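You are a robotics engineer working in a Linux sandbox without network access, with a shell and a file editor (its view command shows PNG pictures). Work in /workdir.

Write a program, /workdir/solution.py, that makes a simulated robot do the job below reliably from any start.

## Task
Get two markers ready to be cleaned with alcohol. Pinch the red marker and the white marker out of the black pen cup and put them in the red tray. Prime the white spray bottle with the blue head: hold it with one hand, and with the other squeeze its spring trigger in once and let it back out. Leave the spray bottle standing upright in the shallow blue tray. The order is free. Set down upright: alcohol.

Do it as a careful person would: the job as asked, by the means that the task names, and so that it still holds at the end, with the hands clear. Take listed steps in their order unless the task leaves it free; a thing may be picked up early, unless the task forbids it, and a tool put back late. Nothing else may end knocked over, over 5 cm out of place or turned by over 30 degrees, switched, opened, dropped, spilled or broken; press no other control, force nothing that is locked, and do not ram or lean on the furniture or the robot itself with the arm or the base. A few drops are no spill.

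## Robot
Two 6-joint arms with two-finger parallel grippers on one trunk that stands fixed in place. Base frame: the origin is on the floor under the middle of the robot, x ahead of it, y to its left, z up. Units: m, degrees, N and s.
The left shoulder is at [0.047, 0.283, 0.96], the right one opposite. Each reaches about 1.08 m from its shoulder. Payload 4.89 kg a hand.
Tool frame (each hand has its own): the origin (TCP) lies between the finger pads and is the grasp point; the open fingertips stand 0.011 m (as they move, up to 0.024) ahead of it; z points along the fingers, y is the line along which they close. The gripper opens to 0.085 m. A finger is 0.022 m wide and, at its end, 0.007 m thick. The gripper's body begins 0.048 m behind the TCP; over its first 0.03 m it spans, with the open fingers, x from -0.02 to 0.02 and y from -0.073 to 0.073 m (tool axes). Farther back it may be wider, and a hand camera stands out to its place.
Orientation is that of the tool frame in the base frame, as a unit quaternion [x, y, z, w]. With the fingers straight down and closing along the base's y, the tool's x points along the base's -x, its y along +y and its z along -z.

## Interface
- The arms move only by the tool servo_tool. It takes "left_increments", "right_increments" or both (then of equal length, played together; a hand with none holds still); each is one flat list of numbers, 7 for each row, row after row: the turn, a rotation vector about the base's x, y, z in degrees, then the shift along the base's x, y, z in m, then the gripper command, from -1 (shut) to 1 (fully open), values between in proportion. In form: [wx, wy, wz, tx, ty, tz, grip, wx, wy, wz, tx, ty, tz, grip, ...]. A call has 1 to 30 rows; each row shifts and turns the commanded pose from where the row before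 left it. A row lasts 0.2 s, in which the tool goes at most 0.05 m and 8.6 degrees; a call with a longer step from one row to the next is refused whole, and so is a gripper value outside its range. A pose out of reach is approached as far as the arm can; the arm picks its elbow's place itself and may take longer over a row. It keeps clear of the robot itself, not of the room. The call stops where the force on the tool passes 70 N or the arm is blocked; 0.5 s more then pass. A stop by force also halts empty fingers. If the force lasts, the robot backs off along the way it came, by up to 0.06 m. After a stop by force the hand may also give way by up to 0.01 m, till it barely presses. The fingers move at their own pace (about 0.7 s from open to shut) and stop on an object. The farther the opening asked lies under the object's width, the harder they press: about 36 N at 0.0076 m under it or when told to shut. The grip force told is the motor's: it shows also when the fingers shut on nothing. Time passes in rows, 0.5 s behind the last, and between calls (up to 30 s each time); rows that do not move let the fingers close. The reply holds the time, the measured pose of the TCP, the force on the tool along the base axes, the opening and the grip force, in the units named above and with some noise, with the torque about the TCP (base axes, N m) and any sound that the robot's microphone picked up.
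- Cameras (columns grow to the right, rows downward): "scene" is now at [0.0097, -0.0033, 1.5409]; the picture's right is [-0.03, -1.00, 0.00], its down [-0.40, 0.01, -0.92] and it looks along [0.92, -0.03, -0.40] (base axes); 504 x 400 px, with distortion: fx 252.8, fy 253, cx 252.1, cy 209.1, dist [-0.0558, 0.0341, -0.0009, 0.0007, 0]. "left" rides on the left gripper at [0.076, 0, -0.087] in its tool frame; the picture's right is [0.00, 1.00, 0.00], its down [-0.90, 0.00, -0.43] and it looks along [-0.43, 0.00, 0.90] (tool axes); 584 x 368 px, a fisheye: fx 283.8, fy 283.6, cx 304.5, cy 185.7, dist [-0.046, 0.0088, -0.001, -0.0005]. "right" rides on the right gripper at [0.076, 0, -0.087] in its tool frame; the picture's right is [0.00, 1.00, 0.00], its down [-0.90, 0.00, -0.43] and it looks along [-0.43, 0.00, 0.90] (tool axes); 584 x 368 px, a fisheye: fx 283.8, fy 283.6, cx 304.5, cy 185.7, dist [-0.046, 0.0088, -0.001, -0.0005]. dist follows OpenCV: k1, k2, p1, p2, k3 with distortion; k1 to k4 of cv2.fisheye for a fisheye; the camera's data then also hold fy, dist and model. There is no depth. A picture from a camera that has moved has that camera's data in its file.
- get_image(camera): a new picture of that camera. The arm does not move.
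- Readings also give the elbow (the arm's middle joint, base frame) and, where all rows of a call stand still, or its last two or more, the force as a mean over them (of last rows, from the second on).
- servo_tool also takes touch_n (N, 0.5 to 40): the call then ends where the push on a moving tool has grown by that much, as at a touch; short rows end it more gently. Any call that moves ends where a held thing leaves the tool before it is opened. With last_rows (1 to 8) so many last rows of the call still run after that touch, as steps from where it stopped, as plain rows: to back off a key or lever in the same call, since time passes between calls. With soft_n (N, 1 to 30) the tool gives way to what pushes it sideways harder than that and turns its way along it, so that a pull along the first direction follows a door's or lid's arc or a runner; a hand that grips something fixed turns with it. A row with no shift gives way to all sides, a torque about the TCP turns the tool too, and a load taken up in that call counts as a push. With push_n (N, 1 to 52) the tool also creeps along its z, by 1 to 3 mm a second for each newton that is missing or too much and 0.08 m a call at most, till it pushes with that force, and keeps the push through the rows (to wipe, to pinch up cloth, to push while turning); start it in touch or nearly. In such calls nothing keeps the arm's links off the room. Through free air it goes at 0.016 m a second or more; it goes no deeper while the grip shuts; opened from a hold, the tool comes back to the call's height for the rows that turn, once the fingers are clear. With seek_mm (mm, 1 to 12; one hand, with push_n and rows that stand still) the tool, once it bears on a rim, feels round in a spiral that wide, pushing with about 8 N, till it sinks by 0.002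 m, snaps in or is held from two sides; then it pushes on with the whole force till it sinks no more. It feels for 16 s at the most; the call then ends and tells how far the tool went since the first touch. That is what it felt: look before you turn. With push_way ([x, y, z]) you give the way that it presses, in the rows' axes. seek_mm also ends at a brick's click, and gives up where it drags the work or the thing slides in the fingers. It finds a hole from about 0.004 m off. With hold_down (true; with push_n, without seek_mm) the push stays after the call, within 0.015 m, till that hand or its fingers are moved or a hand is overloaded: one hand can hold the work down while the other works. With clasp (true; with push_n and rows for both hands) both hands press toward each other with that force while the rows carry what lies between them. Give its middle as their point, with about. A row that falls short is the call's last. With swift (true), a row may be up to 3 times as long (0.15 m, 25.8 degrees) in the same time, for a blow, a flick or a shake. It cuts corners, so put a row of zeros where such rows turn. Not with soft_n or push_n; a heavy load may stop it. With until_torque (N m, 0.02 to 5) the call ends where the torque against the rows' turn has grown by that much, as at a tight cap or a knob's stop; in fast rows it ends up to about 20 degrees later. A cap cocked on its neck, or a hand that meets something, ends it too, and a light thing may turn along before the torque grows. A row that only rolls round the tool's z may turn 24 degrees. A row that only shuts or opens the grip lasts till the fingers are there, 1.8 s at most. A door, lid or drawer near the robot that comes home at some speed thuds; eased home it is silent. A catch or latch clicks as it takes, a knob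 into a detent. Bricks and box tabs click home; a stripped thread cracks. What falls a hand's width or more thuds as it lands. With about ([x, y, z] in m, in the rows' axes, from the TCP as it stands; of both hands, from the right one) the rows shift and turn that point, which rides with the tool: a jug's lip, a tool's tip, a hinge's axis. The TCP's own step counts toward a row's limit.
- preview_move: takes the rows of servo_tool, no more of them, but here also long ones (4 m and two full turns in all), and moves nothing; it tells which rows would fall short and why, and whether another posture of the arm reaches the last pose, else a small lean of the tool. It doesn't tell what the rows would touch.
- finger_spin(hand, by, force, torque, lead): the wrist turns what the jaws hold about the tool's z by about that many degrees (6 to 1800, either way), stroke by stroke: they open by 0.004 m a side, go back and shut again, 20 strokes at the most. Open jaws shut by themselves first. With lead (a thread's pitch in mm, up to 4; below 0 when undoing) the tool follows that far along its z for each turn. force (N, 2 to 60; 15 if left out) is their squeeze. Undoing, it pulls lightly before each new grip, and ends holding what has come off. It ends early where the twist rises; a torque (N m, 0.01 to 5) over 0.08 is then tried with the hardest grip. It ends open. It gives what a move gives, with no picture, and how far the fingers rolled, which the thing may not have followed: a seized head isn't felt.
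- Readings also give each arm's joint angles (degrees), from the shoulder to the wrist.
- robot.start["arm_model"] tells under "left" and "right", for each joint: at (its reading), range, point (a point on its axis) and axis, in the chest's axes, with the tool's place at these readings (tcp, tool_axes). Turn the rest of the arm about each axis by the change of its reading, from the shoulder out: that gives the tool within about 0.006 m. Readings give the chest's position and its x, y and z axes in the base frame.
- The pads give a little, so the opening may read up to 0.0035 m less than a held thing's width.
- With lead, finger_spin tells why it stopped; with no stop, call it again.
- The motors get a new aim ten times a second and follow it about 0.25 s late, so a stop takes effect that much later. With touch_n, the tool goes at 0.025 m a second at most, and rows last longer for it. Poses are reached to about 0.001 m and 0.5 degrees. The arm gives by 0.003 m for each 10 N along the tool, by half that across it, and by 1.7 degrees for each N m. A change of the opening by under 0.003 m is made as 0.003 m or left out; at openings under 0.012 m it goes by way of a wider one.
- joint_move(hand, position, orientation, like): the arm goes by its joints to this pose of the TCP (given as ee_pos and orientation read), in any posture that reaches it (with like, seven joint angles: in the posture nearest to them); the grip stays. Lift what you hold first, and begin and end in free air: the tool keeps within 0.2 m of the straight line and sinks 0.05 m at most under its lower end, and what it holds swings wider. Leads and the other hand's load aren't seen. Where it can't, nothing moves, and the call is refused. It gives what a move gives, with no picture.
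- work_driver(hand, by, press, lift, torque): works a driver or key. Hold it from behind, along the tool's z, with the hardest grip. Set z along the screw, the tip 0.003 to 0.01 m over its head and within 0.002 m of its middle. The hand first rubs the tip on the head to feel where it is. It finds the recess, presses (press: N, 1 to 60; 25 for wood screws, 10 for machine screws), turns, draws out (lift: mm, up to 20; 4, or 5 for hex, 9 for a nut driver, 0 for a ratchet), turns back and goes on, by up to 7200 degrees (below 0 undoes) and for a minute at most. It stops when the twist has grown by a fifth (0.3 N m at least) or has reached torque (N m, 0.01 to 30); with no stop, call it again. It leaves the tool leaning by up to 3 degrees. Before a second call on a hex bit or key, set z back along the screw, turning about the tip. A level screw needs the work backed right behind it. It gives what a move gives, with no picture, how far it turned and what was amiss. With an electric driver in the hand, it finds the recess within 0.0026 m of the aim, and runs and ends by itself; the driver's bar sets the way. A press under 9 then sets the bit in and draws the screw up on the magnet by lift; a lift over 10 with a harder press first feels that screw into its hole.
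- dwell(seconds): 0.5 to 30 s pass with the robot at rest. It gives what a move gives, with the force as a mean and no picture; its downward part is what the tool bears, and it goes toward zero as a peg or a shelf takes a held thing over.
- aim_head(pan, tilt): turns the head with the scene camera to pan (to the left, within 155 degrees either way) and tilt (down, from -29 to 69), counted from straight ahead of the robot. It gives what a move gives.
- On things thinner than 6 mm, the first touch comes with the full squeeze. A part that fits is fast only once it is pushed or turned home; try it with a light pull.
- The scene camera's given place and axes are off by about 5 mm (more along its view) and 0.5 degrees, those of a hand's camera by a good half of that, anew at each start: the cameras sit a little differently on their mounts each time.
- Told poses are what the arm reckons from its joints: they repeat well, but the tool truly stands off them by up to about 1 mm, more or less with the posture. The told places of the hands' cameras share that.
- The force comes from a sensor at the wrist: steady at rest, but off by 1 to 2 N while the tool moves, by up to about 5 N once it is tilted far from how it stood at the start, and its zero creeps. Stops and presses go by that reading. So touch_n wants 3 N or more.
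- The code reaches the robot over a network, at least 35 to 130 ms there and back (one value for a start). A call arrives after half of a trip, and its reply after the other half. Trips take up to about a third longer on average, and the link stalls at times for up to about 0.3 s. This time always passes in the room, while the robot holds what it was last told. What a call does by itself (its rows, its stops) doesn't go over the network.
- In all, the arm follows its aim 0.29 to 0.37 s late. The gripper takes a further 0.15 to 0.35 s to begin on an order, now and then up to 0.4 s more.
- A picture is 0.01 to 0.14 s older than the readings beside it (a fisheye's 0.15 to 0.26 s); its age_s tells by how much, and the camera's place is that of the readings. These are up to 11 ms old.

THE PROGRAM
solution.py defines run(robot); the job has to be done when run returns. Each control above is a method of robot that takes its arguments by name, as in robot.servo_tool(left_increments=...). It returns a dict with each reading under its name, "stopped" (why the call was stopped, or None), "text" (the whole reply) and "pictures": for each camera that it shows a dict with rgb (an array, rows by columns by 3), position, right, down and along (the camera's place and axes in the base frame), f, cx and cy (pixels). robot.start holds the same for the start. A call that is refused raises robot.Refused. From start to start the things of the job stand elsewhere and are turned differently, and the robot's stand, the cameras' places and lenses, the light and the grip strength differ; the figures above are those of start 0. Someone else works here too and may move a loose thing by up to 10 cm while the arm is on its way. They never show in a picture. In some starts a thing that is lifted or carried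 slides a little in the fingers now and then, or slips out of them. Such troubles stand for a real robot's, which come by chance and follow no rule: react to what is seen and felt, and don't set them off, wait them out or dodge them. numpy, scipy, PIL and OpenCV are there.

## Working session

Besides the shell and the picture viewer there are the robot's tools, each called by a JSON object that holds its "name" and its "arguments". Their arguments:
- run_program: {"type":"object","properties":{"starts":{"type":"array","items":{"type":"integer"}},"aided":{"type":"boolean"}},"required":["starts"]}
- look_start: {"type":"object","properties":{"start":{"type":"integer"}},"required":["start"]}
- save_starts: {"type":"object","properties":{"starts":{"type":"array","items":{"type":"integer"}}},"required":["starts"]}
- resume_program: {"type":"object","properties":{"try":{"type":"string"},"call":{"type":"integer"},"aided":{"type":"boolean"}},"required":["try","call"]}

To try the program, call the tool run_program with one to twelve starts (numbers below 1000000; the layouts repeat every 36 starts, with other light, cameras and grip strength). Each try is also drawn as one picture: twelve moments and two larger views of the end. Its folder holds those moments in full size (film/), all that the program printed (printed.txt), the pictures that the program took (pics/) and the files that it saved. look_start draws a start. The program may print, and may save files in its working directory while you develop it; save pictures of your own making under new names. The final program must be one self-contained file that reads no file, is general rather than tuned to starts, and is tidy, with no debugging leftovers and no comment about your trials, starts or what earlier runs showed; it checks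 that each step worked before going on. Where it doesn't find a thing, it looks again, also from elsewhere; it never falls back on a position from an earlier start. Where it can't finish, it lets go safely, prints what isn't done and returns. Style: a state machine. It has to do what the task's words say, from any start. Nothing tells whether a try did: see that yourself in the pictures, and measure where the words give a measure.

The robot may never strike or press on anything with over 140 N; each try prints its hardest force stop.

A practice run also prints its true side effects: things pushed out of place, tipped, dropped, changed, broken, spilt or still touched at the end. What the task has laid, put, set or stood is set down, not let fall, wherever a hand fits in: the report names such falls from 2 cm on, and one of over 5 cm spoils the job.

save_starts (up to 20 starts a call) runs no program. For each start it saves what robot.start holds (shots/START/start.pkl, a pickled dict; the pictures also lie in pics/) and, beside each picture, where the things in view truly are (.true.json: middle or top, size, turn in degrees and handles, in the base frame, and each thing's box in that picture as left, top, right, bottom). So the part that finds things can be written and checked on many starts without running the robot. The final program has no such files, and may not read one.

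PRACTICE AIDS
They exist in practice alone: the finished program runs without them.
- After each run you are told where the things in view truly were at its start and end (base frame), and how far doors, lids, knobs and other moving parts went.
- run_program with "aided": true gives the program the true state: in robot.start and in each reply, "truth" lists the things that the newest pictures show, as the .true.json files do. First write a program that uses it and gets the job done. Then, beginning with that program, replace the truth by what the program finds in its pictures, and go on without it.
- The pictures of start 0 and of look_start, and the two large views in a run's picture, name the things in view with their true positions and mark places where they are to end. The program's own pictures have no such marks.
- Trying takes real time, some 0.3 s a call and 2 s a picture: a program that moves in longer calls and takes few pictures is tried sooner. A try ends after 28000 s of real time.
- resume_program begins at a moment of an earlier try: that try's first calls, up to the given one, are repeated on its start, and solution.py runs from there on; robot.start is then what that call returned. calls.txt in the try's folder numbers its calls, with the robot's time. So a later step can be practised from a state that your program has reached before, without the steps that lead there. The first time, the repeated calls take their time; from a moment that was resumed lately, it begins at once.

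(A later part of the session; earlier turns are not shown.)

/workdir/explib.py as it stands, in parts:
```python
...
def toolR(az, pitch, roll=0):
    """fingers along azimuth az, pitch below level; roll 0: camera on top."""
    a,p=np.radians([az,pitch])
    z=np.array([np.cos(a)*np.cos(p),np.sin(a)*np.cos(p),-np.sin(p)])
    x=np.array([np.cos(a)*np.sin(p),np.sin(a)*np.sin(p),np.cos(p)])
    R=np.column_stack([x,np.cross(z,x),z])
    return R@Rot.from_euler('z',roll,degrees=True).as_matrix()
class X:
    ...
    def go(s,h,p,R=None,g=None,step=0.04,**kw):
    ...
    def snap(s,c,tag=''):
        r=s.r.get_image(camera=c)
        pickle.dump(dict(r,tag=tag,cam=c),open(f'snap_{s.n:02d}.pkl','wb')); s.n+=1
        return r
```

```bash
cd /workdir; ls runs/003_start0 runs/003_start0/*/; head -c 5500 runs/003_start0/printed.txt; head -20 runs/003_start0/calls.txt | cut -c1-200
```

```text
runs/003_start0:
calls.txt
film
film.png
pics
printed.txt
snap_00.pkl
snap_01.pkl
snap_02.pkl
snap_03.pkl
snap_04.pkl
snap_05.pkl
snap_06.pkl
snap_07.pkl
snap_08.pkl
snap_09.pkl
snap_10.pkl
snap_11.pkl
snap_12.pkl
snap_13.pkl
snap_14.pkl
snap_15.pkl
snap_16.pkl
snap_17.pkl
solution.py

runs/003_start0/film/:
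00_0s.png
01_5s.png
02_6s.png
03_14s.png
04_16s.png
05_21s.png
06_24s.png
07_31s.png
08_37s.png
09_43s.png
10_44s.png
11_44s.png

runs/003_start0/pics/:
000_left.json
000_left.png
000_right.json
000_right.png
000_scene.json
000_scene.png
005_scene.json
005_scene.png
012_right.json
012_right.png
013_scene.json
013_scene.png
015_right.json
015_right.png
017_right.json
017_right.png
019_right.json
019_right.png
022_right.json
022_right.png
024_right.json
024_right.png
026_right.json
026_right.png
028_right.json
028_right.png
029_scene.json
029_scene.png
031_right.json
031_right.png
033_right.json
033_right.png
040_left.json
040_left.png
042_left.json
042_left.png
044_left.json
044_left.png
047_left.json
047_left.png
048_scene.json
048_scene.png
dict_keys(['stopped', 'text', 't', 'left_ee_pos', 'left_orientation', 'left_wrist_force', 'left_moment', 'left_grip_width', 'left_grip_force', 'left_joint angles', 'left_elbow', 'right_ee_pos', 'right_orientation', 'right_wrist_force', 'right_moment', 'right_grip_width', 'right_grip_force', 'right_joint angles', 'right_elbow', 'chest position', 'chest axes', 'head pan, tilt', 'truth', 'pictures', 'arm_model'])
right t 3.1 err [ 0.     -0.0007  0.    ] 0.0 None [-28.3, -10.3, 0.0, 58.0, 47.7, 90.0, -28.2] [] F [-0.2, 0.4, 0.2] w 0.085 0.0
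t: 3.1
left_ee_pos: [0.4022, 0.2515, 1.2761]
left_orientation: [0.0, 1.0, 0.0, 0.0]
left_wrist_force: [0.4, 0.4, 0.5]
left_mean force: [0.45, 0.4, 0.24]
left_moment: [-0.05, 0.06, 0.0]
left_grip_width: 0.085
left_grip_force: 0.0
left_joint angles: [5.6, -14.5, 0.0, 82.6, 68.1, 90.0, 5.6]
left_elbow: [-0.0472, 0.423, 1.3711]
right_ee_pos: [0.4, -0.4507, 1.4]
right_orientation: [0.0, 1.0, 0.0, 0.0]
right_wrist_force: [-0.2, 0.4, 0.2]
right_mean force: [-0.27, -0.42, 0.34]
right_moment: [-0.06, -0.02, 0.0]
right_grip_width: 0.085
right_grip_force: 0.0
right_joint angles: [-28.3, -10.3, 0.0, 58.0, 47.7, 90.0, -28.2]
right_elbow: [-0.0029, -0.378, 1.3777]
right joints allow a turn about the tool's z of: [200.0, -140.0]
chest position: [-0.0001, 0.0002, 0.9599]
chest axes: [[1.0, 0.0, 0.0], [0.0, 1.0, 0.0], [0.0, 0.0, 1.0]]
head pan, tilt: [-2.0, 23.4]
dict_keys(['stopped', 'text', 't', 'left_ee_pos', 'left_orientation', 'left_wrist_force', 'left_mean force', 'left_moment', 'left_grip_width', 'left_grip_force', 'left_joint angles', 'left_elbow', 'right_ee_pos', 'right_orientation', 'right_wrist_force', 'right_mean force', 'right_moment', 'right_grip_width', 'right_grip_force', 'right_joint angles', 'right_elbow', "right joints allow a turn about the tool's z of", 'chest position', 'chest axes', 'head pan, tilt', 'truth', 'pictures'])
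left t 5.3 err [-0.0001  0.0001 -0.0003] 0.11 None [-28.3, -10.4, 0.0, 58.1, 47.8, 89.9, -28.3] [] F [-0.2, -0.3, -0.1] w 0.085 0.1
t: 6.4
left_ee_pos: [0.3999, 0.4501, 1.3997]
left_orientation: [0.0, 1.0, 0.0, 0.0]
left_wrist_force: [-0.1, -0.2, 0.1]
left_moment: [0.02, -0.02, -0.01]
left_grip_width: 0.085
left_grip_force: 0.1
left_joint angles: [-28.2, -10.4, 0.0, 58.1, 47.8, 90.0, -28.2]
left_elbow: [-0.004, 0.3778, 1.378]
right_ee_pos: [0.4001, -0.4506, 1.3999]
right_orientation: [0.0, 1.0, 0.0, 0.0]
right_wrist_force: [0.1, -0.2, 0.0]
right_moment: [0.03, 0.02, -0.01]
right_grip_width: 0.085
right_grip_force: 0.0
right_joint angles: [-28.2, -10.3, 0.0, 58.0, 47.7, 90.0, -28.2]
right_elbow: [-0.0029, -0.378, 1.3777]
chest position: [-0.0001, 0.0002, 0.9599]
chest axes: [[1.0, 0.0, 0.0], [0.0, 1.0, 0.0], [0.0, 0.0, 1.0]]
head pan, tilt: [-0.1, 30.1] []
taken
dict_keys(['stopped', 'text', 'taken', 'truth', 'pictures'])
every row is in reach
right t 8.4 err [ 0.0006  0.0007 -0.0001] 0.17 None [-9.5, -3.0, 0.0, 51.9, 48.9, 89.9, -39.6] [] F [0.0, -0.2, 0.1] w 0.085 0.1
right t 10.5 err [-0.0002 -0.0006 -0.0002] 0.33 None [-33.4, -28.6, 0.0, 85.1, 77.4, 55.1, -56.6] [] F [-1.3, 1.6, 0.1] w 0.085 0.1
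right t 13.9 err [-0.0002  0.0006 -0.0001] 0.44 None [-33.2, -28.3, 0.0, 84.7, 76.7, 55.1, -146.5] [] F [-0.9, 1.5, 0.0] w 0.085 0.0
right t 15.6 err [0.0009 0.0025 0.    ] 60.04 None [-32.3, -28.4, 0.0, 85.1, 78.3, 55.7, -175.3] [] F [-1.3, 1.3, -0.3] w 0.085 0.0
right t 17.9 err [-0.0279 -0.062   0.032 ] 14.9 None [13.0, -13.8, 0.0, 108.5, 149.8, 78.2, -175.4] [] F [-1.6, 2.2, 0.4] w 0.085 0.1
right t 18.9 err [-0.0495 -0.0657  0.0609] 17.55 None [14.9, -11.2, 0.0, 109.8, 156.3, 79.7, -175.1] [] F [-1.9, 2.1, 0.6] w 0.085 0.1
right t 19.8 err [-0.0738 -0.0129  0.0532] 40.3 None [14.9, -11.0, 0.0, 110.1, 157.2, 79.3, -175.5] [] F [-1.7, 2.4, 0.8] w 0.085 0.0
right t 20.7 err [-0.0808 -0.0261 -0.0306] 44.75 None [15.0, -10.8, 0.0, 109.9, 157.3, 79.4, -175.4] [] F [-2.0, 2.4, 0.2] w 0.085 0.1
right t 21.6 err [-0.1526  0.0299  0.0419] 78.2 None [14.7, -10.6, 0.0, 110.1, 157.7, 78.4, -175.4] [] F [-1.9, 2.2, 0.3] w 0.085 0.1
right t 22.5 err [-0.2339 -0.0164  0.0419] 116.8 None [14.4, -10.3, 0.0, 110.0, 158.1, 77.5, -175.4] [] F [-2.4, 2.4, 0.5] w 0.085 0.1
right t 23.4 err [-0.109  -0.0776 -0.0831] 63.86 None [14.7, -10.0, 0.0, 109.3, 157.2, 77.7, -175.2] [] F [-2.0, 2.5, -0.1] w 0.085 0.0
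right t 24.4 err [-0.025   0.2582  0.0015] 32.38 None [12.7, -11.3, 0.0, 108.5, 152.4, 78.0, -175.4] [] F [-1.6, 2.5, 0.6] w 0.085 0.0
right t 25.3 err [-0.0837  0.2419 -0.0211] 45.28 None [10.9, -11.4, 0.0, 106.4, 147.0, 78.0, -175.4] [] F [-1.4, 2.5, 0.3] w 0.085 0.0
left t 27.6 err [ 0.0003 -0.0002 -0.0006] 0.24 None [-23.7, -23.4, 0.0, 85.4, 93.0, 63.7, -36.5] [] F [-0.6, 1.6, 1.6] w 0.085 0.0
left t 31.1 err [ 0.0001 -0.0001 -0.0002] 0.36 None [-23.7, -23.7, 0.0, 85.8, 93.7, 63.8, 53.9] [] F [0.6, 0.4, 1.6] w 0.085 0.1
left t 34.5 err [ 0.0003  0.0002 -0.0005] 0.26 None [-23.9, -23.7, 0.0, 85.8, 93.6, 63.5, 143.8] [] F [0.1, 0.4, 2.0] w 0.085 0.1
left t 37.2 err [-0.0006 -0.001   0.0002] 0.26 None [2.1, 6.4, 0.0, 82.3, 130.1, 70.7, 159.7] [] F [0.6, 0.3, 1.7] w 0.085 0.0
left t 38.9 err [-0.0003  0.0011 -0.0005] 0.16 None [2.2, 12.8, 0.0, 95.4, 164.9, 66.1, 165.0] [] F [-0.2, 1.4, 3.3] w 0.085 0.0
left t 40.8 err [-0.0003 -0.0002  0.0002] 0.16 None [-9.7, 15.9, 0.0, 84.4, 131.5, 35.7, 126.7] [] F [1.4, 0.6, 2.4] w 0.085 0.0
left t 43.5 err [0.0005 0.0001 0.0001] 0.47 None [-17.7, 8.5, 0.0, 86.9, 139.0, 77.3, 166.9] [] F [0.0, 0.1, 2.4] w 0.085 0.0
1 3.1 s servo_tool
2 5.3 s servo_tool
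3 6.4 s aim_head
4 6.5 s get_image
5 6.6 s preview_move
6 8.4 s servo_tool
7 10.5 s servo_tool
8 13.9 s servo_tool
9 15.6 s servo_tool
10 15.6 s get_image
11 15.7 s get_image
12 17.9 s servo_tool
13 18.0 s get_image
14 18.9 s servo_tool
15 18.9 s get_image
16 19.8 s servo_tool
17 19.8 s get_image
18 20.7 s servo_tool
19 20.7 s get_image
20 21.6 s servo_tool
```

View /workdir/runs/003_start0/film.png

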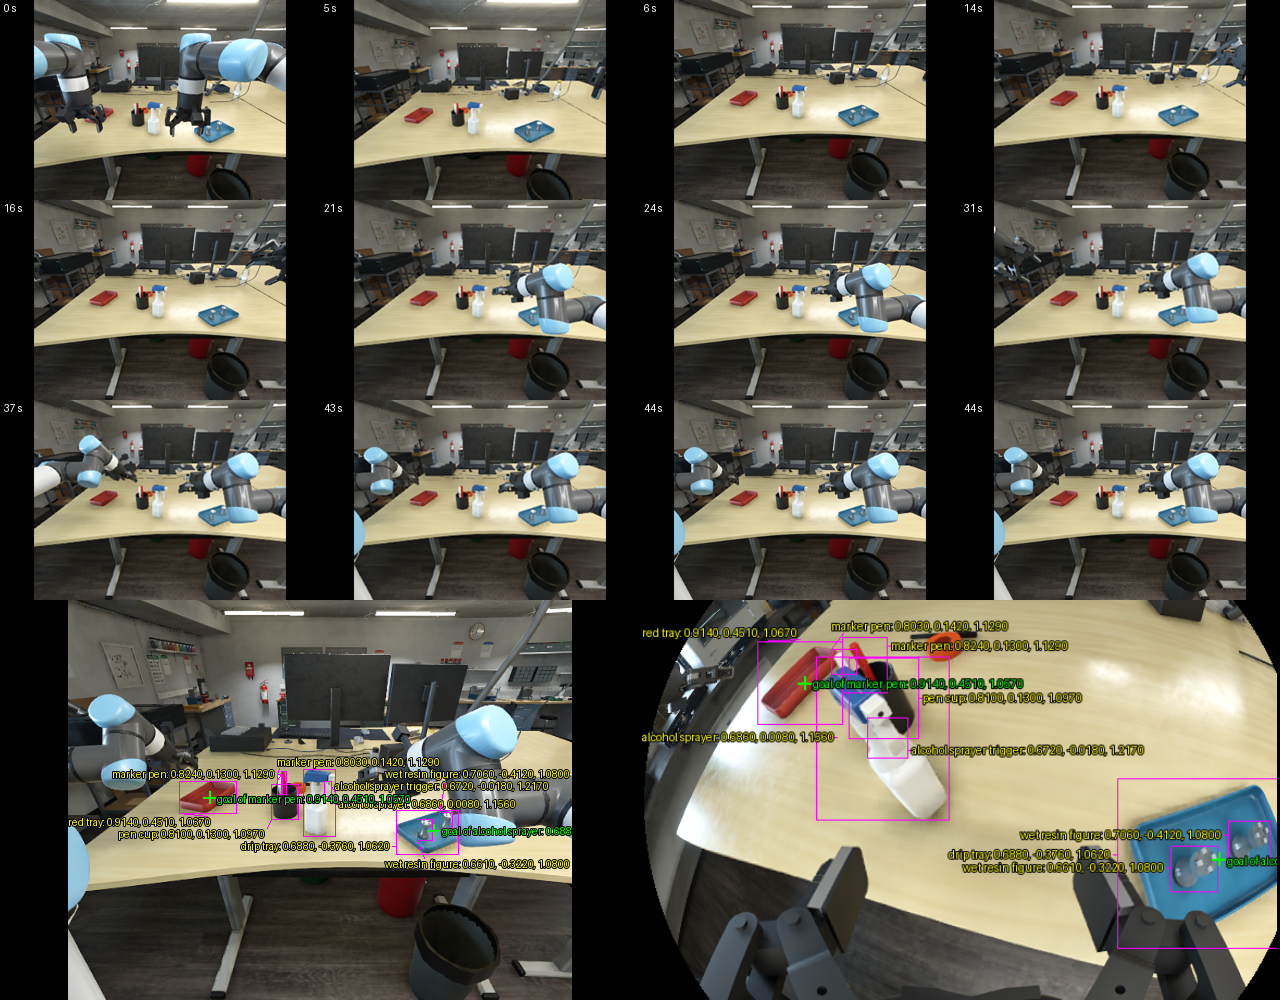

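```bash
cd /workdir; cat > mont.py <<'E'
import sys
from PIL import Image, ImageDraw
def mont(files,out,cols=2,scale=1.0):
    ims=[Image.open(f).convert('RGB') if isinstance(f,str) else Image.fromarray(f) for f in files]
    w=max(i.width for i in ims); h=max(i.height for i in ims)
    W=Image.new('RGB',(w*cols,h*((len(ims)+cols-1)//cols)))
    for k,i in enumerate(ims):
        W.paste(i,(w*(k%cols),h*(k//cols)))
        if isinstance(files[k],str): ImageDraw.Draw(W).text((w*(k%cols)+3,h*(k//cols)+3),files[k].split('/')[-1],fill=(255,255,0))
    if scale!=1: W=W.resize((int(W.width*scale),int(W.height*scale)),Image.LANCZOS)
    W.save(out)
if __name__=='__main__':
    mont(sys.argv[4:],sys.argv[1],int(sys.argv[2]),float(sys.argv[3]))
E
P=runs/003_start0/pics; python3 mont.py v/a.png 2 1.5 $P/040_left.png $P/042_left.png $P/044_left.png $P/047_left.png
```

```text
(no output)
```

View /workdir/v/a.png

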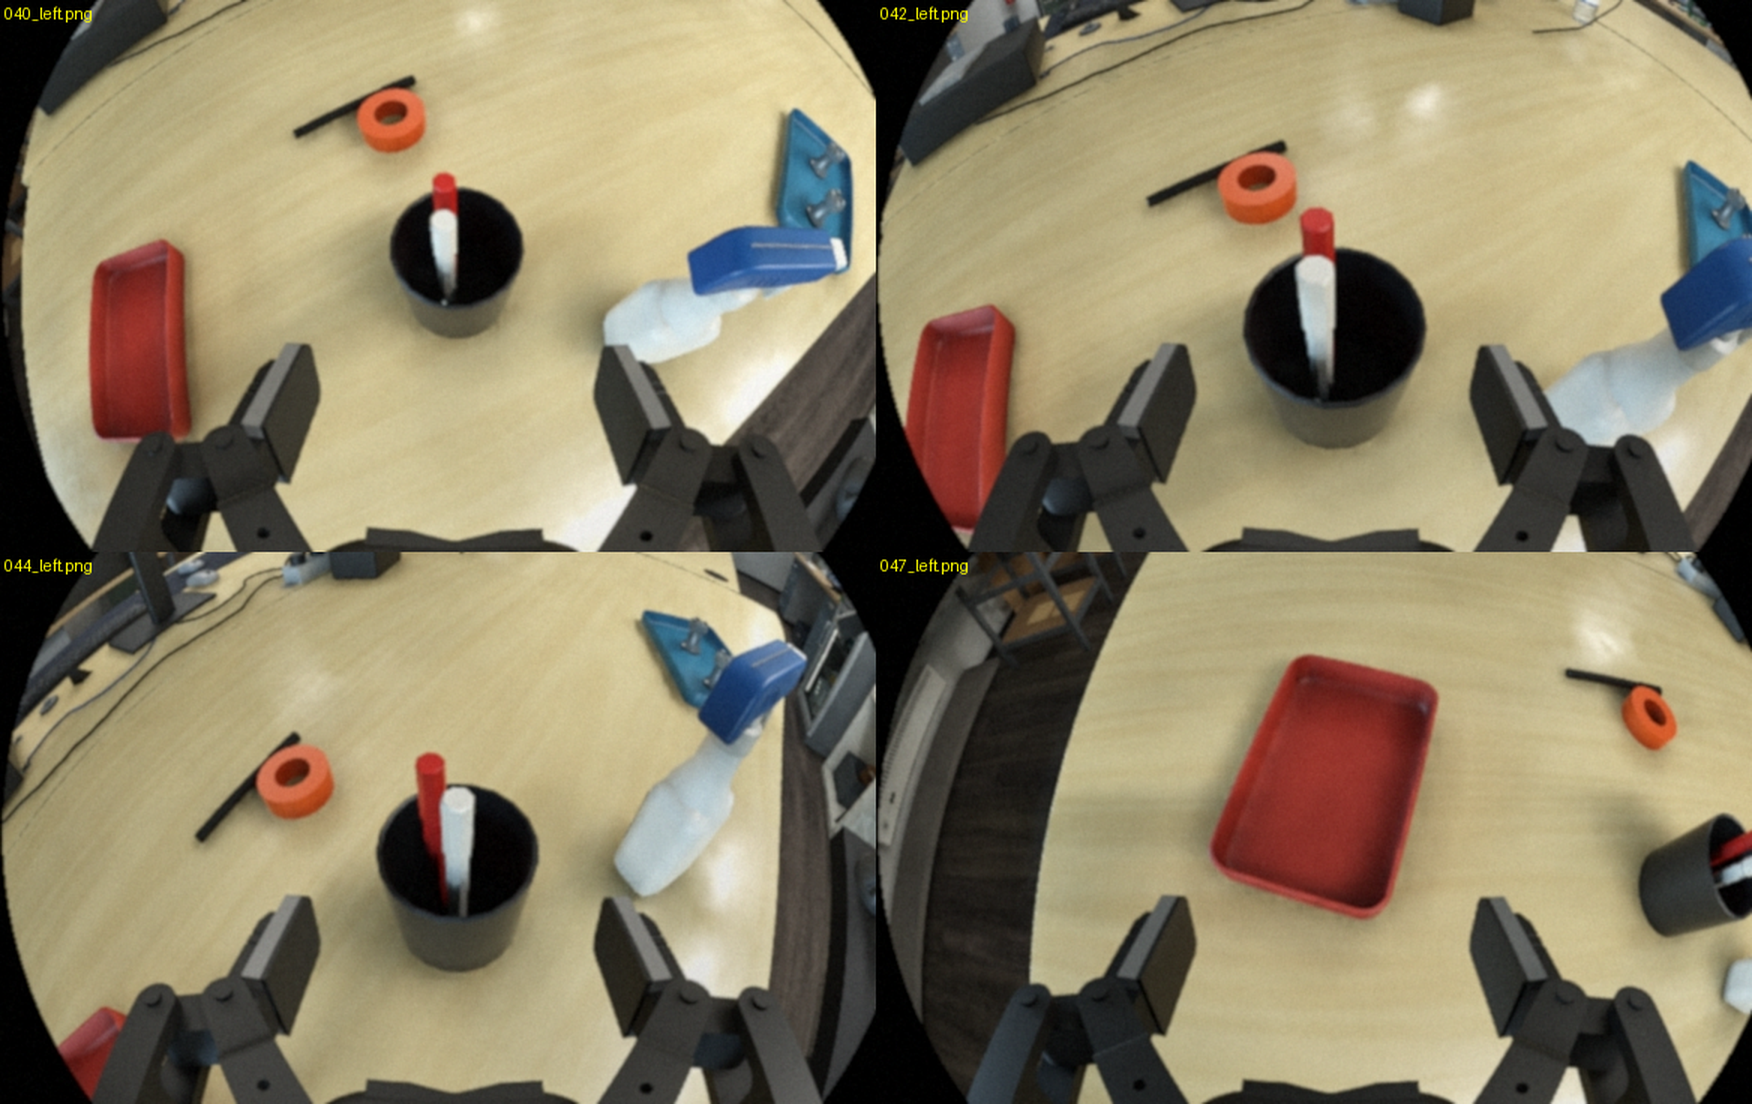

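```bash
cd /workdir; cat > kin.py <<'E'
import numpy as np
BASE=np.array([0.06,0.42,0.96]); L1,L2,OFF,L3,L4=0.425,0.392,0.134,0.1,0.242
LIM=np.array([[-170,170],[-95,112],[2,164],[-66,273],[-170,170],[-175,175.]])
M=np.diag([1.,-1,1]); Z=np.array([0,0,1.])
def fk(h,q):
    q1,q2,q3,q4,q5,q6=np.radians(q)
    f=np.array([np.cos(q1),-np.sin(q1),0]); n=np.array([np.sin(q1),np.cos(q1),0])
    d=lambda a: np.sin(a)*f+np.cos(a)*Z
    a=q2+q3-q4
    u=d(a+np.pi/2); v=d(a+np.pi)
    z=np.sin(q5)*v-np.cos(q5)*n
    x=-u*np.cos(q6)+np.cross(-z,-u)*np.sin(q6)
    p=BASE+L1*d(q2)+L2*d(q2+q3)-OFF*n+L3*u+L4*z
    R=np.column_stack([x,np.cross(z,x),z])
    return (p,R) if h=='left' else (M@p,M@R@M)
def ik(h,p,R,flip):
    if h=='right': p,R=M@p,M@R@M
    z=R[:,2]; w=p-L4*z-BASE; r=np.hypot(w[0],w[1])
    if r<OFF: return None
    hd=np.arctan2(w[1],w[0])+np.arcsin(OFF/r)
    f=np.array([np.cos(hd),np.sin(hd),0]); n=np.array([-np.sin(hd),np.cos(hd),0])
    s=-1 if flip else 1
    q5=s*np.arccos(np.clip(-z@n,-1,1))
    av=np.arctan2(s*z@f,s*z[2]); a=av-np.pi
    u=np.sin(av-np.pi/2)*f+np.cos(av-np.pi/2)*Z
    w1=w-L3*u; X,Y=w1@f,w1[2]
    c=(X*X+Y*Y-L1*L1-L2*L2)/(2*L1*L2)
    if abs(c)>1: return None
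    q3=np.arccos(c); q2=np.arctan2(X,Y)-np.arctan2(L2*np.sin(q3),L1+L2*c)
    q4=(q2+q3-a+np.radians(76))%(2*np.pi)-np.radians(76)
    q6=np.arctan2(R[:,0]@np.cross(z,u),-R[:,0]@u)
    return np.degrees([-hd,q2,q3,q4,q5,q6])
def ok(q): return q is not None and (q>LIM[:,0]).all() and (q<LIM[:,1]).all()
E
python3 - <<'E'
import pickle,numpy as np
from kin import *
from explib import *
for s in [0,6,12,33]:
    d=pickle.load(open(f'shots/{s}/start.pkl','rb'))
    for h in ['left','right']:
        q=np.delete(d['arm_model'][h]['at'],2)
        p,R=fk(h,q); R0=Rot.from_quat(d[h+'_orientation']).as_matrix()
        print(s,h,q,np.round(p-d[h+'_ee_pos'],4),np.degrees(Rot.from_matrix(R@R0.T).magnitude()).round(2),ik(h,p,R,0).round(1),ik(h,p,R,1))
C=np.array([0.81,0.13,1.18])
for az,pit,d in [(-30,45,0.15),(-30,30,0.07),(-60,30,0.1)]:
    R=toolR(az,pit); print(ik('left',C-d*R[:,2],R,0).round(1),ik('left',C-d*R[:,2],R,1))
B=np.array([0.686,0.008,1.16])
for az,pit,d,dz in [(61,10,0.13,0.0),(100,10,0.12,0.02),(130,10,0.12,0.02),(151,10,0.12,0.02),(20,10,0.12,0.02),(-29,10,0.12,0.02),(60,50,0.15,0.03),(100,20,0.15,0.02),(140,20,0.15,0.02),(60,80,0.18,0.02)]:
    R=toolR(az,pit); p=B+[0,0,dz]-d*R[:,2]
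    print(az,pit,[None if q is None else (q.round(0).tolist(),bool(ok(q))) for q in [ik('right',p,R,0),ik('right',p,R,1),ik('left',p,R,1)]])
E
```

```text
0 left [  5.6  -14.54  82.57  68.06  89.95   5.6 ] [-0.      0.0001 -0.    ] 0.06 [  5.6 -14.5  82.6  68.1  90.    5.6] [   5.6          12.49218974   56.07978574  248.60197548  -89.95
 -174.4       ]
0 right [27.85 -5.62 75.5  69.84 90.03 27.89] [0.0001 0.     0.    ] 0.06 [27.9 -5.6 75.5 69.8 90.  27.9] [  27.85         24.01662386   40.37100187  244.34762572  -90.03
 -152.11      ]
6 left [12.53 -8.01 77.47 69.65 90.02 12.53] [ 0.0001  0.0002 -0.0002] 0.04 [12.5 -8.  77.5 69.6 90.  12.5] [  12.53         20.77646345   44.86291528  245.82937873  -90.02
 -167.47      ]
6 right [-48.   -15.12  77.98  62.83  90.   -47.85] [-0.0001 -0.0001 -0.0001] 0.08 [-48.  -15.1  78.   62.8  90.  -47.8] [-48.          11.6927912   52.14811698 243.81090818 -90.
 132.15      ]
12 left [42.7  15.58 47.4  62.99 89.99 42.69] [0.0001 0.     0.0002] 0.02 [42.7 15.6 47.4 63.  90.  42.7] None
12 right [-27.97 -22.22  79.82  57.49  89.95 -28.03] [ 0. -0. -0.] 0.07 [-28.  -22.2  79.8  57.5  90.  -28. ] [-27.97         2.87599607  60.0140289  242.78002497 -89.95
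 151.97      ]
33 left [ 22.16 -12.27  81.    68.7   90.03  22.16] [0.0001 0.     0.    ] 0.04 [ 22.2 -12.3  81.   68.7  90.   22.2] [  22.16         15.24042111   52.68213209  247.8925532   -90.03
 -157.84      ]
33 right [-53.33 -14.9   76.52  61.59  90.   -53.32] [ 0.  0. -0.] 0.03 [-53.3 -14.9  76.5  61.6  90.  -53.3] [-53.33        11.94502412  50.53410487 242.44912899 -90.
 126.68      ]
[  1.9   6.5  82.3 130.2  70.6 159.4] [  1.94634321  43.09154899   6.71355454 271.23374954 -70.57631191
 -20.64767234]
[  2.3  12.9  95.3 165.   66.3 165.3] [  2.30738352  26.9948263   51.06947214 -45.04162177 -66.26755631
 -14.70421294]
[ -9.7  15.9  84.3 131.2  35.7 126.6] [ -9.65745047  47.58676995  18.97342789 277.61303304 -35.70699365
 -53.44264291]
61 10 [([-3.0, 13.0, 115.0, 196.0, 27.0, 160.0], True), ([-3.0, 12.0, 86.0, -14.0, -27.0, -20.0], True), None]
100 10 [([-5.0, 33.0, 56.0, 33.0, 18.0, 33.0], True), ([-5.0, 55.0, 42.0, 221.0, -18.0, -147.0], True), None]
130 10 [None, None, None]
151 10 [None, None, None]
20 10 [([28.0, 9.0, 117.0, 207.0, 98.0, -179.0], False), ([28.0, 4.0, 92.0, -4.0, -98.0, 1.0], True), ([49.0, 35.0, 51.0, -30.0, -157.0, 24.0], True)]
-29 10 [([51.0, 33.0, 79.0, 156.0, 166.0, -135.0], True), ([51.0, 62.0, 5.0, -68.0, -166.0, 45.0], False), ([17.0, -0.0, 96.0, -4.0, -79.0, -2.0], True)]
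60 50 [([8.0, 7.0, 74.0, 108.0, 60.0, 136.0], True), None, None]
100 20 [([-6.0, 30.0, 54.0, 47.0, 25.0, 50.0], True), ([-6.0, 65.0, 8.0, 216.0, -25.0, -130.0], True), None]
140 20 [None, None, None]
60 80 [None, None, None]
```

```bash
cd /workdir; cat >> explib.py <<'E'
    def jm(s,h,p,R,flip):
        q=ik(h,np.array(p),R,flip); print('want',q)
        like=[float(v) for v in np.insert(q,2,0)]
        try:
            s.last=s.r.joint_move(hand=h,position=[float(v) for v in p],orientation=Rot.from_matrix(R).as_quat().tolist(),like=like)
        except s.r.Refused as e:
            print('REFUSED',e); return False
        print('jm',h,s.last['t'],s.last['stopped'],s.last[h+'_joint angles'],s.last[h+'_ee_pos'])
        return True
E
cat kin.py explib.py > solution.py; cat >> solution.py <<'E'
def run(robot):
    x=X(robot)
    r=x.go('right',[0.40,-0.45,1.40])
    x.go('left',[0.40,0.45,1.40])
    r=robot.aim_head(pan=0,tilt=30)
    B=np.array([0.686,0.008,1.16])
    if not x.jm('right',[0.50,-0.30,1.35],toolR(30,10),1): return
    if not x.jm('left',[0.50,0.30,1.35],toolR(-30,10),1): return
    x.snap('scene')
    for az,pit,d,dz in [(45,10,0.15,0.08),(61,0,0.12,0.0),(61,-10,0.08,0.0),(61,-10,0.08,-0.04),(85,0,0.10,-0.02),(30,0,0.10,-0.02),(10,0,0.10,-0.02),(30,40,0.12,0.06)]:
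        R=toolR(az,pit); p=B+[0,0,dz]-d*R[:,2]
        if not ok(ik('right',p,R,1)): print('skip'); continue
        x.go('right',p,R)
        x.snap('right')
    x.snap('scene')
    for az,pit,d in [(0,45,0.2),(0,45,0.1),(-40,45,0.1),(40,45,0.1)]:
        R=toolR(az,pit); p=np.array([0.688,-0.376,1.10])-d*R[:,2]
        if not ok(ik('right',p,R,1)): print('skip'); continue
        x.go('right',p+[0,0,0.05],R)
        x.go('right',p,R)
        x.snap('right')
    for az,pit,d,dz in [(-29,10,0.15,0.08),(-29,0,0.10,0.0),(-29,-15,0.06,0.0),(-29,-15,0.08,-0.03),(-29,0,0.10,-0.05),(-55,-10,0.10,0.0),(0,-10,0.10,0.0),(-29,40,0.10,0.06)]:
        R=toolR(az,pit); p=B+[0,0,dz]-d*R[:,2]
        if not ok(ik('left',p,R,1)): print('skip'); continue
        x.go('left',p,R)
        x.snap('left')
        if dz==-0.05: x.snap('scene')
E
python3 - <<'E'
import sys; sys.path.insert(0,'/workdir')
from kin import *; from explib import *
B=np.array([0.686,0.008,1.16])
for h,L in [('right',[(45,10,0.15,0.08),(61,0,0.12,0.0),(61,-10,0.08,0.0),(61,-10,0.08,-0.04),(85,0,0.10,-0.02),(30,0,0.10,-0.02),(10,0,0.10,-0.02),(30,40,0.12,0.06)]),('left',[(-29,10,0.15,0.08),(-29,0,0.10,0.0),(-29,-15,0.06,0.0),(-29,-15,0.08,-0.03),(-29,0,0.10,-0.05),(-55,-10,0.10,0.0),(0,-10,0.10,0.0),(-29,40,0.10,0.06)])]:
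    for az,pit,d,dz in L:
        R=toolR(az,pit); p=B+[0,0,dz]-d*R[:,2]
        print(h,az,pit,ik(h,p,R,1),(p-0.242*R[:,2]).round(3))
E
```

```text
right 45 10 [  3.3707948   -0.94055405  87.94931093 -16.26474405 -49.13984776
  -8.77326532] [ 0.413 -0.265  1.308]
right 61 0 [-2.89521780e+00  9.59162190e+00  9.80896175e+01  1.76812394e+01
 -2.61047822e+01 -6.30094077e-15] [ 0.51  -0.309  1.16 ]
right 61 -10 [  2.00930406  12.83921558 103.78617419  45.51965371 -32.42835716
  16.11362643] [ 0.532 -0.269  1.104]
right 61 -10 [  2.00930406  15.59861224 106.90630061  51.39917679 -32.42835716
  16.11362643] [ 0.532 -0.269  1.064]
right 85 0 [-4.51862433e+00  2.90404543e+01  7.44681470e+01  1.35086013e+01
 -4.81375675e-01 -7.01646166e-15] [ 0.656 -0.333  1.14 ]
right 30 0 [ 1.92344551e+01  4.23914353e+00  1.07287378e+02  2.15265211e+01
 -7.92344551e+01 -1.31065518e-15] [ 0.39  -0.163  1.14 ]
right 10 0 [ 3.52648311e+01  1.10824413e+01  9.93852833e+01  2.04677246e+01
 -1.15264831e+02  2.99475149e-15] [ 0.349 -0.051  1.14 ]
right 30 40 [ 20.73472311  25.4295315   36.40156859 -68.53981177 -82.91523902
  -5.98619012] [ 0.446 -0.131  1.453]
left -29 10 [ 16.44692244  -4.49966876  91.16714145 -13.57230916 -77.64067052
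  -2.21427718] [0.348 0.195 1.308]
left -29 0 [ 1.78717205e+01  2.02740465e+00  1.06526631e+02  1.85540353e+01
 -7.88717205e+01 -1.35426896e-15] [0.387 0.174 1.16 ]
left -29 -15 [ 19.14269792  10.25098573 110.4067774   45.87217732 -80.48175856
   2.57499528] [0.431 0.149 1.082]
left -29 -15 [ 18.69102812  10.66069924 116.0847828   51.98024774 -80.04594046
   2.69533829] [0.414 0.159 1.047]
left -29 0 [ 1.78717205e+01  4.74658919e+00  1.11530347e+02  2.62769365e+01
 -7.88717205e+01 -1.35426896e-15] [0.387 0.174 1.11 ]
left -55 -10 [  0.27859218   7.91354072 110.19669079  45.08767628 -36.49091197
  13.79043327] [0.493 0.284 1.101]
left 0 -10 [  39.4950654    15.10909942  100.95060673   38.93069455 -128.78129218
   -8.14482723] [0.349 0.008 1.101]
left -29 40 [ 19.76416537  25.42427096  38.52025721 -66.42401731 -82.93767051
  -5.9669736 ] [0.457 0.135 1.44 ]
```

```bash
cd /workdir; cat kin.py explib.py > solution.py; cat >> solution.py <<'E'
def run(robot):
    x=X(robot)
    r=x.go('right',[0.40,-0.45,1.40])
    x.go('left',[0.40,0.45,1.40])
    r=robot.aim_head(pan=0,tilt=30)
    B=np.array([0.686,0.008,1.16])
    if not x.jm('right',[0.50,-0.30,1.35],toolR(30,10),1): return
    if not x.jm('left',[0.50,0.30,1.35],toolR(-30,10),1): return
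    x.snap('scene')
    for az,pit,d,dz,ro in [(45,10,0.15,0.08,0),(61,0,0.10,0.02,0),(50,0,0.10,0.04,90),(30,0,0.10,0.04,90),(30,0,0.10,0.0,90),(30,0,0.10,-0.02,0),(10,0,0.10,-0.02,0),(30,35,0.10,0.06,0)]:
        R=toolR(az,pit,ro); p=B+[0,0,dz]-d*R[:,2]
        if not ok(ik('right',p,R,1)): print('skip'); continue
        x.go('right',p,R)
        x.snap('right')
    x.snap('scene')
    for az,pit,d in [(0,30,0.2),(0,35,0.1),(-40,35,0.1),(40,30,0.1)]:
        R=toolR(az,pit); p=np.array([0.688,-0.376,1.12])-d*R[:,2]
        if not ok(ik('right',p,R,1)): print('skip'); continue
        x.go('right',p+[0,0,0.05],R)
        x.go('right',p,R)
        x.snap('right')
    for az,pit,d,dz,ro in [(-29,10,0.15,0.08,0),(-29,0,0.10,0.0,0),(-29,0,0.10,-0.04,0),(-29,0,0.08,0.04,0),(-10,0,0.07,0.05,90),(-10,0,0.09,0.0,90),(-40,0,0.07,0.05,90),(-29,0,0.09,0.05,0),(-45,0,0.07,0.05,-90),(-45,0,0.09,0.0,-90),(-29,35,0.10,0.06,0)]:
        R=toolR(az,pit,ro); p=B+[0,0,dz]-d*R[:,2]
        if not ok(ik('left',p,R,1)): print('skip'); continue
        x.go('left',p,R)
        x.snap('left')
        if dz==-0.04: x.snap('scene')
E
```

```text
(no output)
```

{"name": "run_program", "arguments": {"starts": [0], "aided": true}}

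```text
start 0: the program ran to its end; ended at 73 s after 58 calls; force stops 0; side effects: none; picture: runs/004_start0/film.png
truly, at the start (base frame, m): alcohol sprayer middle [0.686, 0.008, 1.156], turned 61.0 degrees; alcohol sprayer trigger middle [0.672, -0.018, 1.217], turned to -0.0 degrees (shut 0.0, open 20.0); drip tray top [0.688, -0.376, 1.054], turned -63.0 degrees; marker pen middle [0.824, 0.13, 1.129], turned 0.0 degrees; red tray middle [0.914, 0.451, 1.067], turned 163.0 degrees; marker pen middle [0.803, 0.142, 1.129], turned 0.0 degrees; wet resin figure middle [0.661, -0.322, 1.08], turned 117.0 degrees
truly, at the end (base frame, m): alcohol sprayer middle [0.686, 0.008, 1.156], turned 61.0 degrees; alcohol sprayer trigger middle [0.672, -0.018, 1.217], turned to -0.0 degrees (shut 0.0, open 20.0); drip tray top [0.688, -0.376, 1.054], turned -63.0 degrees; marker pen middle [0.824, 0.13, 1.129], turned 0.0 degrees; red tray middle [0.914, 0.451, 1.067], turned 163.0 degrees; marker pen middle [0.803, 0.142, 1.129], turned 0.0 degrees; wet resin figure middle [0.706, -0.412, 1.08], turned 117.0 degrees; drip tray middle [0.688, -0.376, 1.062], turned -63.0 degrees; wet resin figure middle [0.661, -0.322, 1.08], turned 117.0 degrees; pen cup middle [0.81, 0.13, 1.097], turned 0.0 degrees; tape roll middle [1.0, 0.1, 1.062], turned 0.0 degrees
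truly, parts that move: alcohol sprayer trigger turns from 0 (shut) to 20 (open) degrees: -0 at the start, -0 to -0 on the way, -0 at the end
, -5.4] [] F [-1.8, 2.2, 0.3] w 0.085 0.0
right t 33.7 err [0.0006 0.0009 0.0002] 0.28 None [-22.3, -15.6, 0.0, 89.9, -47.4, -70.7, -11.4] [] F [-1.1, 3.1, 0.7] w 0.085 0.1
right t 35.2 err [ 0.0001 -0.0003 -0.0002] 0.15 None [-22.6, -16.9, 0.0, 98.2, -40.9, -70.4, -11.7] [] F [-1.5, 2.9, 1.1] w 0.085 0.2
right t 36.9 err [ 0.0002 -0.0005 -0.0003] 0.31 None [-15.3, -0.7, 0.0, 81.6, -44.9, -77.5, -9.1] [] F [-1.2, 2.5, 0.3] w 0.085 0.1
right t 38.3 err [-0.0005  0.0008  0.0005] 0.51 None [-15.0, -1.1, 0.0, 89.2, -38.1, -78.0, -8.4] [] F [-1.5, 2.5, 0.6] w 0.085 0.0
right t 40.5 err [-0.      0.0001 -0.0002] 0.46 None [11.9, 19.0, 0.0, 60.8, -58.4, -130.1, 35.6] [] F [-0.2, 2.3, 0.7] w 0.085 0.0
right t 41.9 err [ 0.0002 -0.0005  0.0003] 0.41 None [11.8, 18.6, 0.0, 68.4, -52.1, -130.0, 36.5] [] F [0.3, 2.4, 0.7] w 0.085 0.1
right t 44.8 err [ 0.0009  0.0038 -0.0025] 2.6 None [-37.5, 13.0, 0.0, 76.1, -66.5, -33.4, -61.6] [] F [-2.4, 2.7, 0.6] w 0.085 0.0
right t 46.3 err [-0.0004  0.0001  0.0001] 0.43 None [-38.4, 14.9, 0.0, 82.0, -63.5, -31.8, -67.5] [] F [-1.5, 2.3, 0.5] w 0.085 0.1
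left t 48.8 err [-0.0003  0.0001 -0.0003] 0.36 None [16.4, -4.6, 0.0, 91.3, -13.5, -77.4, -2.0] [] F [0.4, 1.4, 3.8] w 0.085 0.0
left t 50.5 err [-0.0001  0.0002  0.0007] 0.37 None [18.1, 2.0, 0.0, 106.6, 18.8, -79.4, -0.1] [] F [0.5, 1.5, 3.5] w 0.085 0.1
left t 52.0 err [0.0002 0.     0.0001] 0.32 None [18.1, 4.2, 0.0, 110.7, 25.1, -79.4, -0.1] [] F [0.6, 1.1, 3.6] w 0.085 0.1
left t 53.8 err [-0.0003  0.     -0.0005] 0.42 None [18.3, 3.3, 0.0, 99.0, 12.1, -79.2, 0.1] [] F [0.1, 0.9, 2.8] w 0.085 0.2
left t 57.3 err [0.0003 0.     0.0003] 0.47 None [32.0, 10.0, 0.0, 90.1, 10.1, -111.9, -90.5] [] F [-0.3, 1.6, 3.2] w 0.085 0.1
left t 58.8 err [-0.0002  0.0004  0.0001] 0.19 None [33.0, 9.4, 0.0, 98.3, 17.9, -112.9, -90.0] [] F [0.6, 0.5, 3.5] w 0.085 0.0
left t 60.7 err [ 0.0007 -0.0004 -0.0004] 0.28 None [11.1, 4.8, 0.0, 96.0, 10.7, -61.4, -89.9] [] F [0.5, 2.0, 2.9] w 0.085 0.0
left t 64.2 err [-0.0012 -0.0004 -0.0003] 0.13 None [18.3, 1.6, 0.0, 99.4, 11.0, -79.4, -0.1] [] F [1.4, 1.5, 3.6] w 0.085 0.1
left t 67.7 err [ 0.0001 -0.0004 -0.0007] 0.5 None [7.9, 5.8, 0.0, 95.2, 11.4, -52.8, 89.9] [] F [0.7, 1.6, 3.4] w 0.085 0.1
left t 69.2 err [-0.0008  0.0003  0.0005] 0.13 None [6.1, 4.8, 0.0, 103.5, 18.1, -51.0, 89.9] [] F [1.8, 0.6, 3.6] w 0.085 0.1
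left t 72.7 err [ 0.0003 -0.0003 -0.0009] 0.31 None [19.4, 19.4, 0.0, 50.3, -55.6, -82.1, -5.3] [] F [0.4, 1.6, 1.6] w 0.085 0.0
```

```bash
cd /workdir; head -12 runs/004_start0/printed.txt; P=runs/004_start0/pics; python3 mont.py v/a.png 3 1.1 $(ls $P/*_right.png | tail -n +2); python3 mont.py v/b.png 3 1.1 $(ls $P/*_left.png | tail -n +2)
```

```text
right t 3.0 err [-0.0001 -0.0003 -0.0005] 0.0 None [-28.2, -10.3, 0.0, 58.1, 47.7, 90.0, -28.2] [] F [-0.3, 0.1, 0.2] w 0.085 0.0
left t 5.3 err [-0.0003  0.0004 -0.0003] 0.11 None [-28.3, -10.4, 0.0, 58.2, 47.8, 89.9, -28.3] [] F [0.0, -0.1, 0.0] w 0.085 0.1
want [-34.79690201 -19.55888108  91.12743595 -40.9249168  -26.99349989
 -20.25251646]
jm right 9.6 None [-34.7, -19.6, 0.0, 91.2, -40.7, -27.2, -20.0] [0.5003, -0.2999, 1.3497]
want [-34.79690201 -19.55888108  91.12743595 -40.9249168  -26.99349989
 -20.25251646]
jm left 12.7 None [-34.8, -19.7, 0.0, 91.3, -40.4, -27.0, -20.0] [0.5004, 0.3002, 1.3496]
right t 15.0 err [-0.0006 -0.0001  0.0001] 0.35 None [3.4, -1.0, 0.0, 88.0, -16.2, -49.2, -9.0] [] F [-2.5, 2.9, 1.1] w 0.085 0.2
right t 16.7 err [ 0.0011  0.0004 -0.0002] 0.55 None [-0.6, 11.0, 0.0, 93.2, 13.6, -28.3, -0.1] [] F [-2.5, 3.5, 1.0] w 0.085 0.1
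right t 20.2 err [-0.0005 -0.0004  0.0007] 0.41 None [4.5, 4.6, 0.0, 97.5, 11.8, -44.7, 89.5] [] F [-2.1, 3.4, 0.8] w 0.085 0.1
right t 21.9 err [ 0.0002  0.0004 -0.0001] 0.25 None [19.3, 1.8, 0.0, 100.7, 12.6, -79.4, 90.2] [] F [-2.1, 4.1, 0.9] w 0.085 0.0
```

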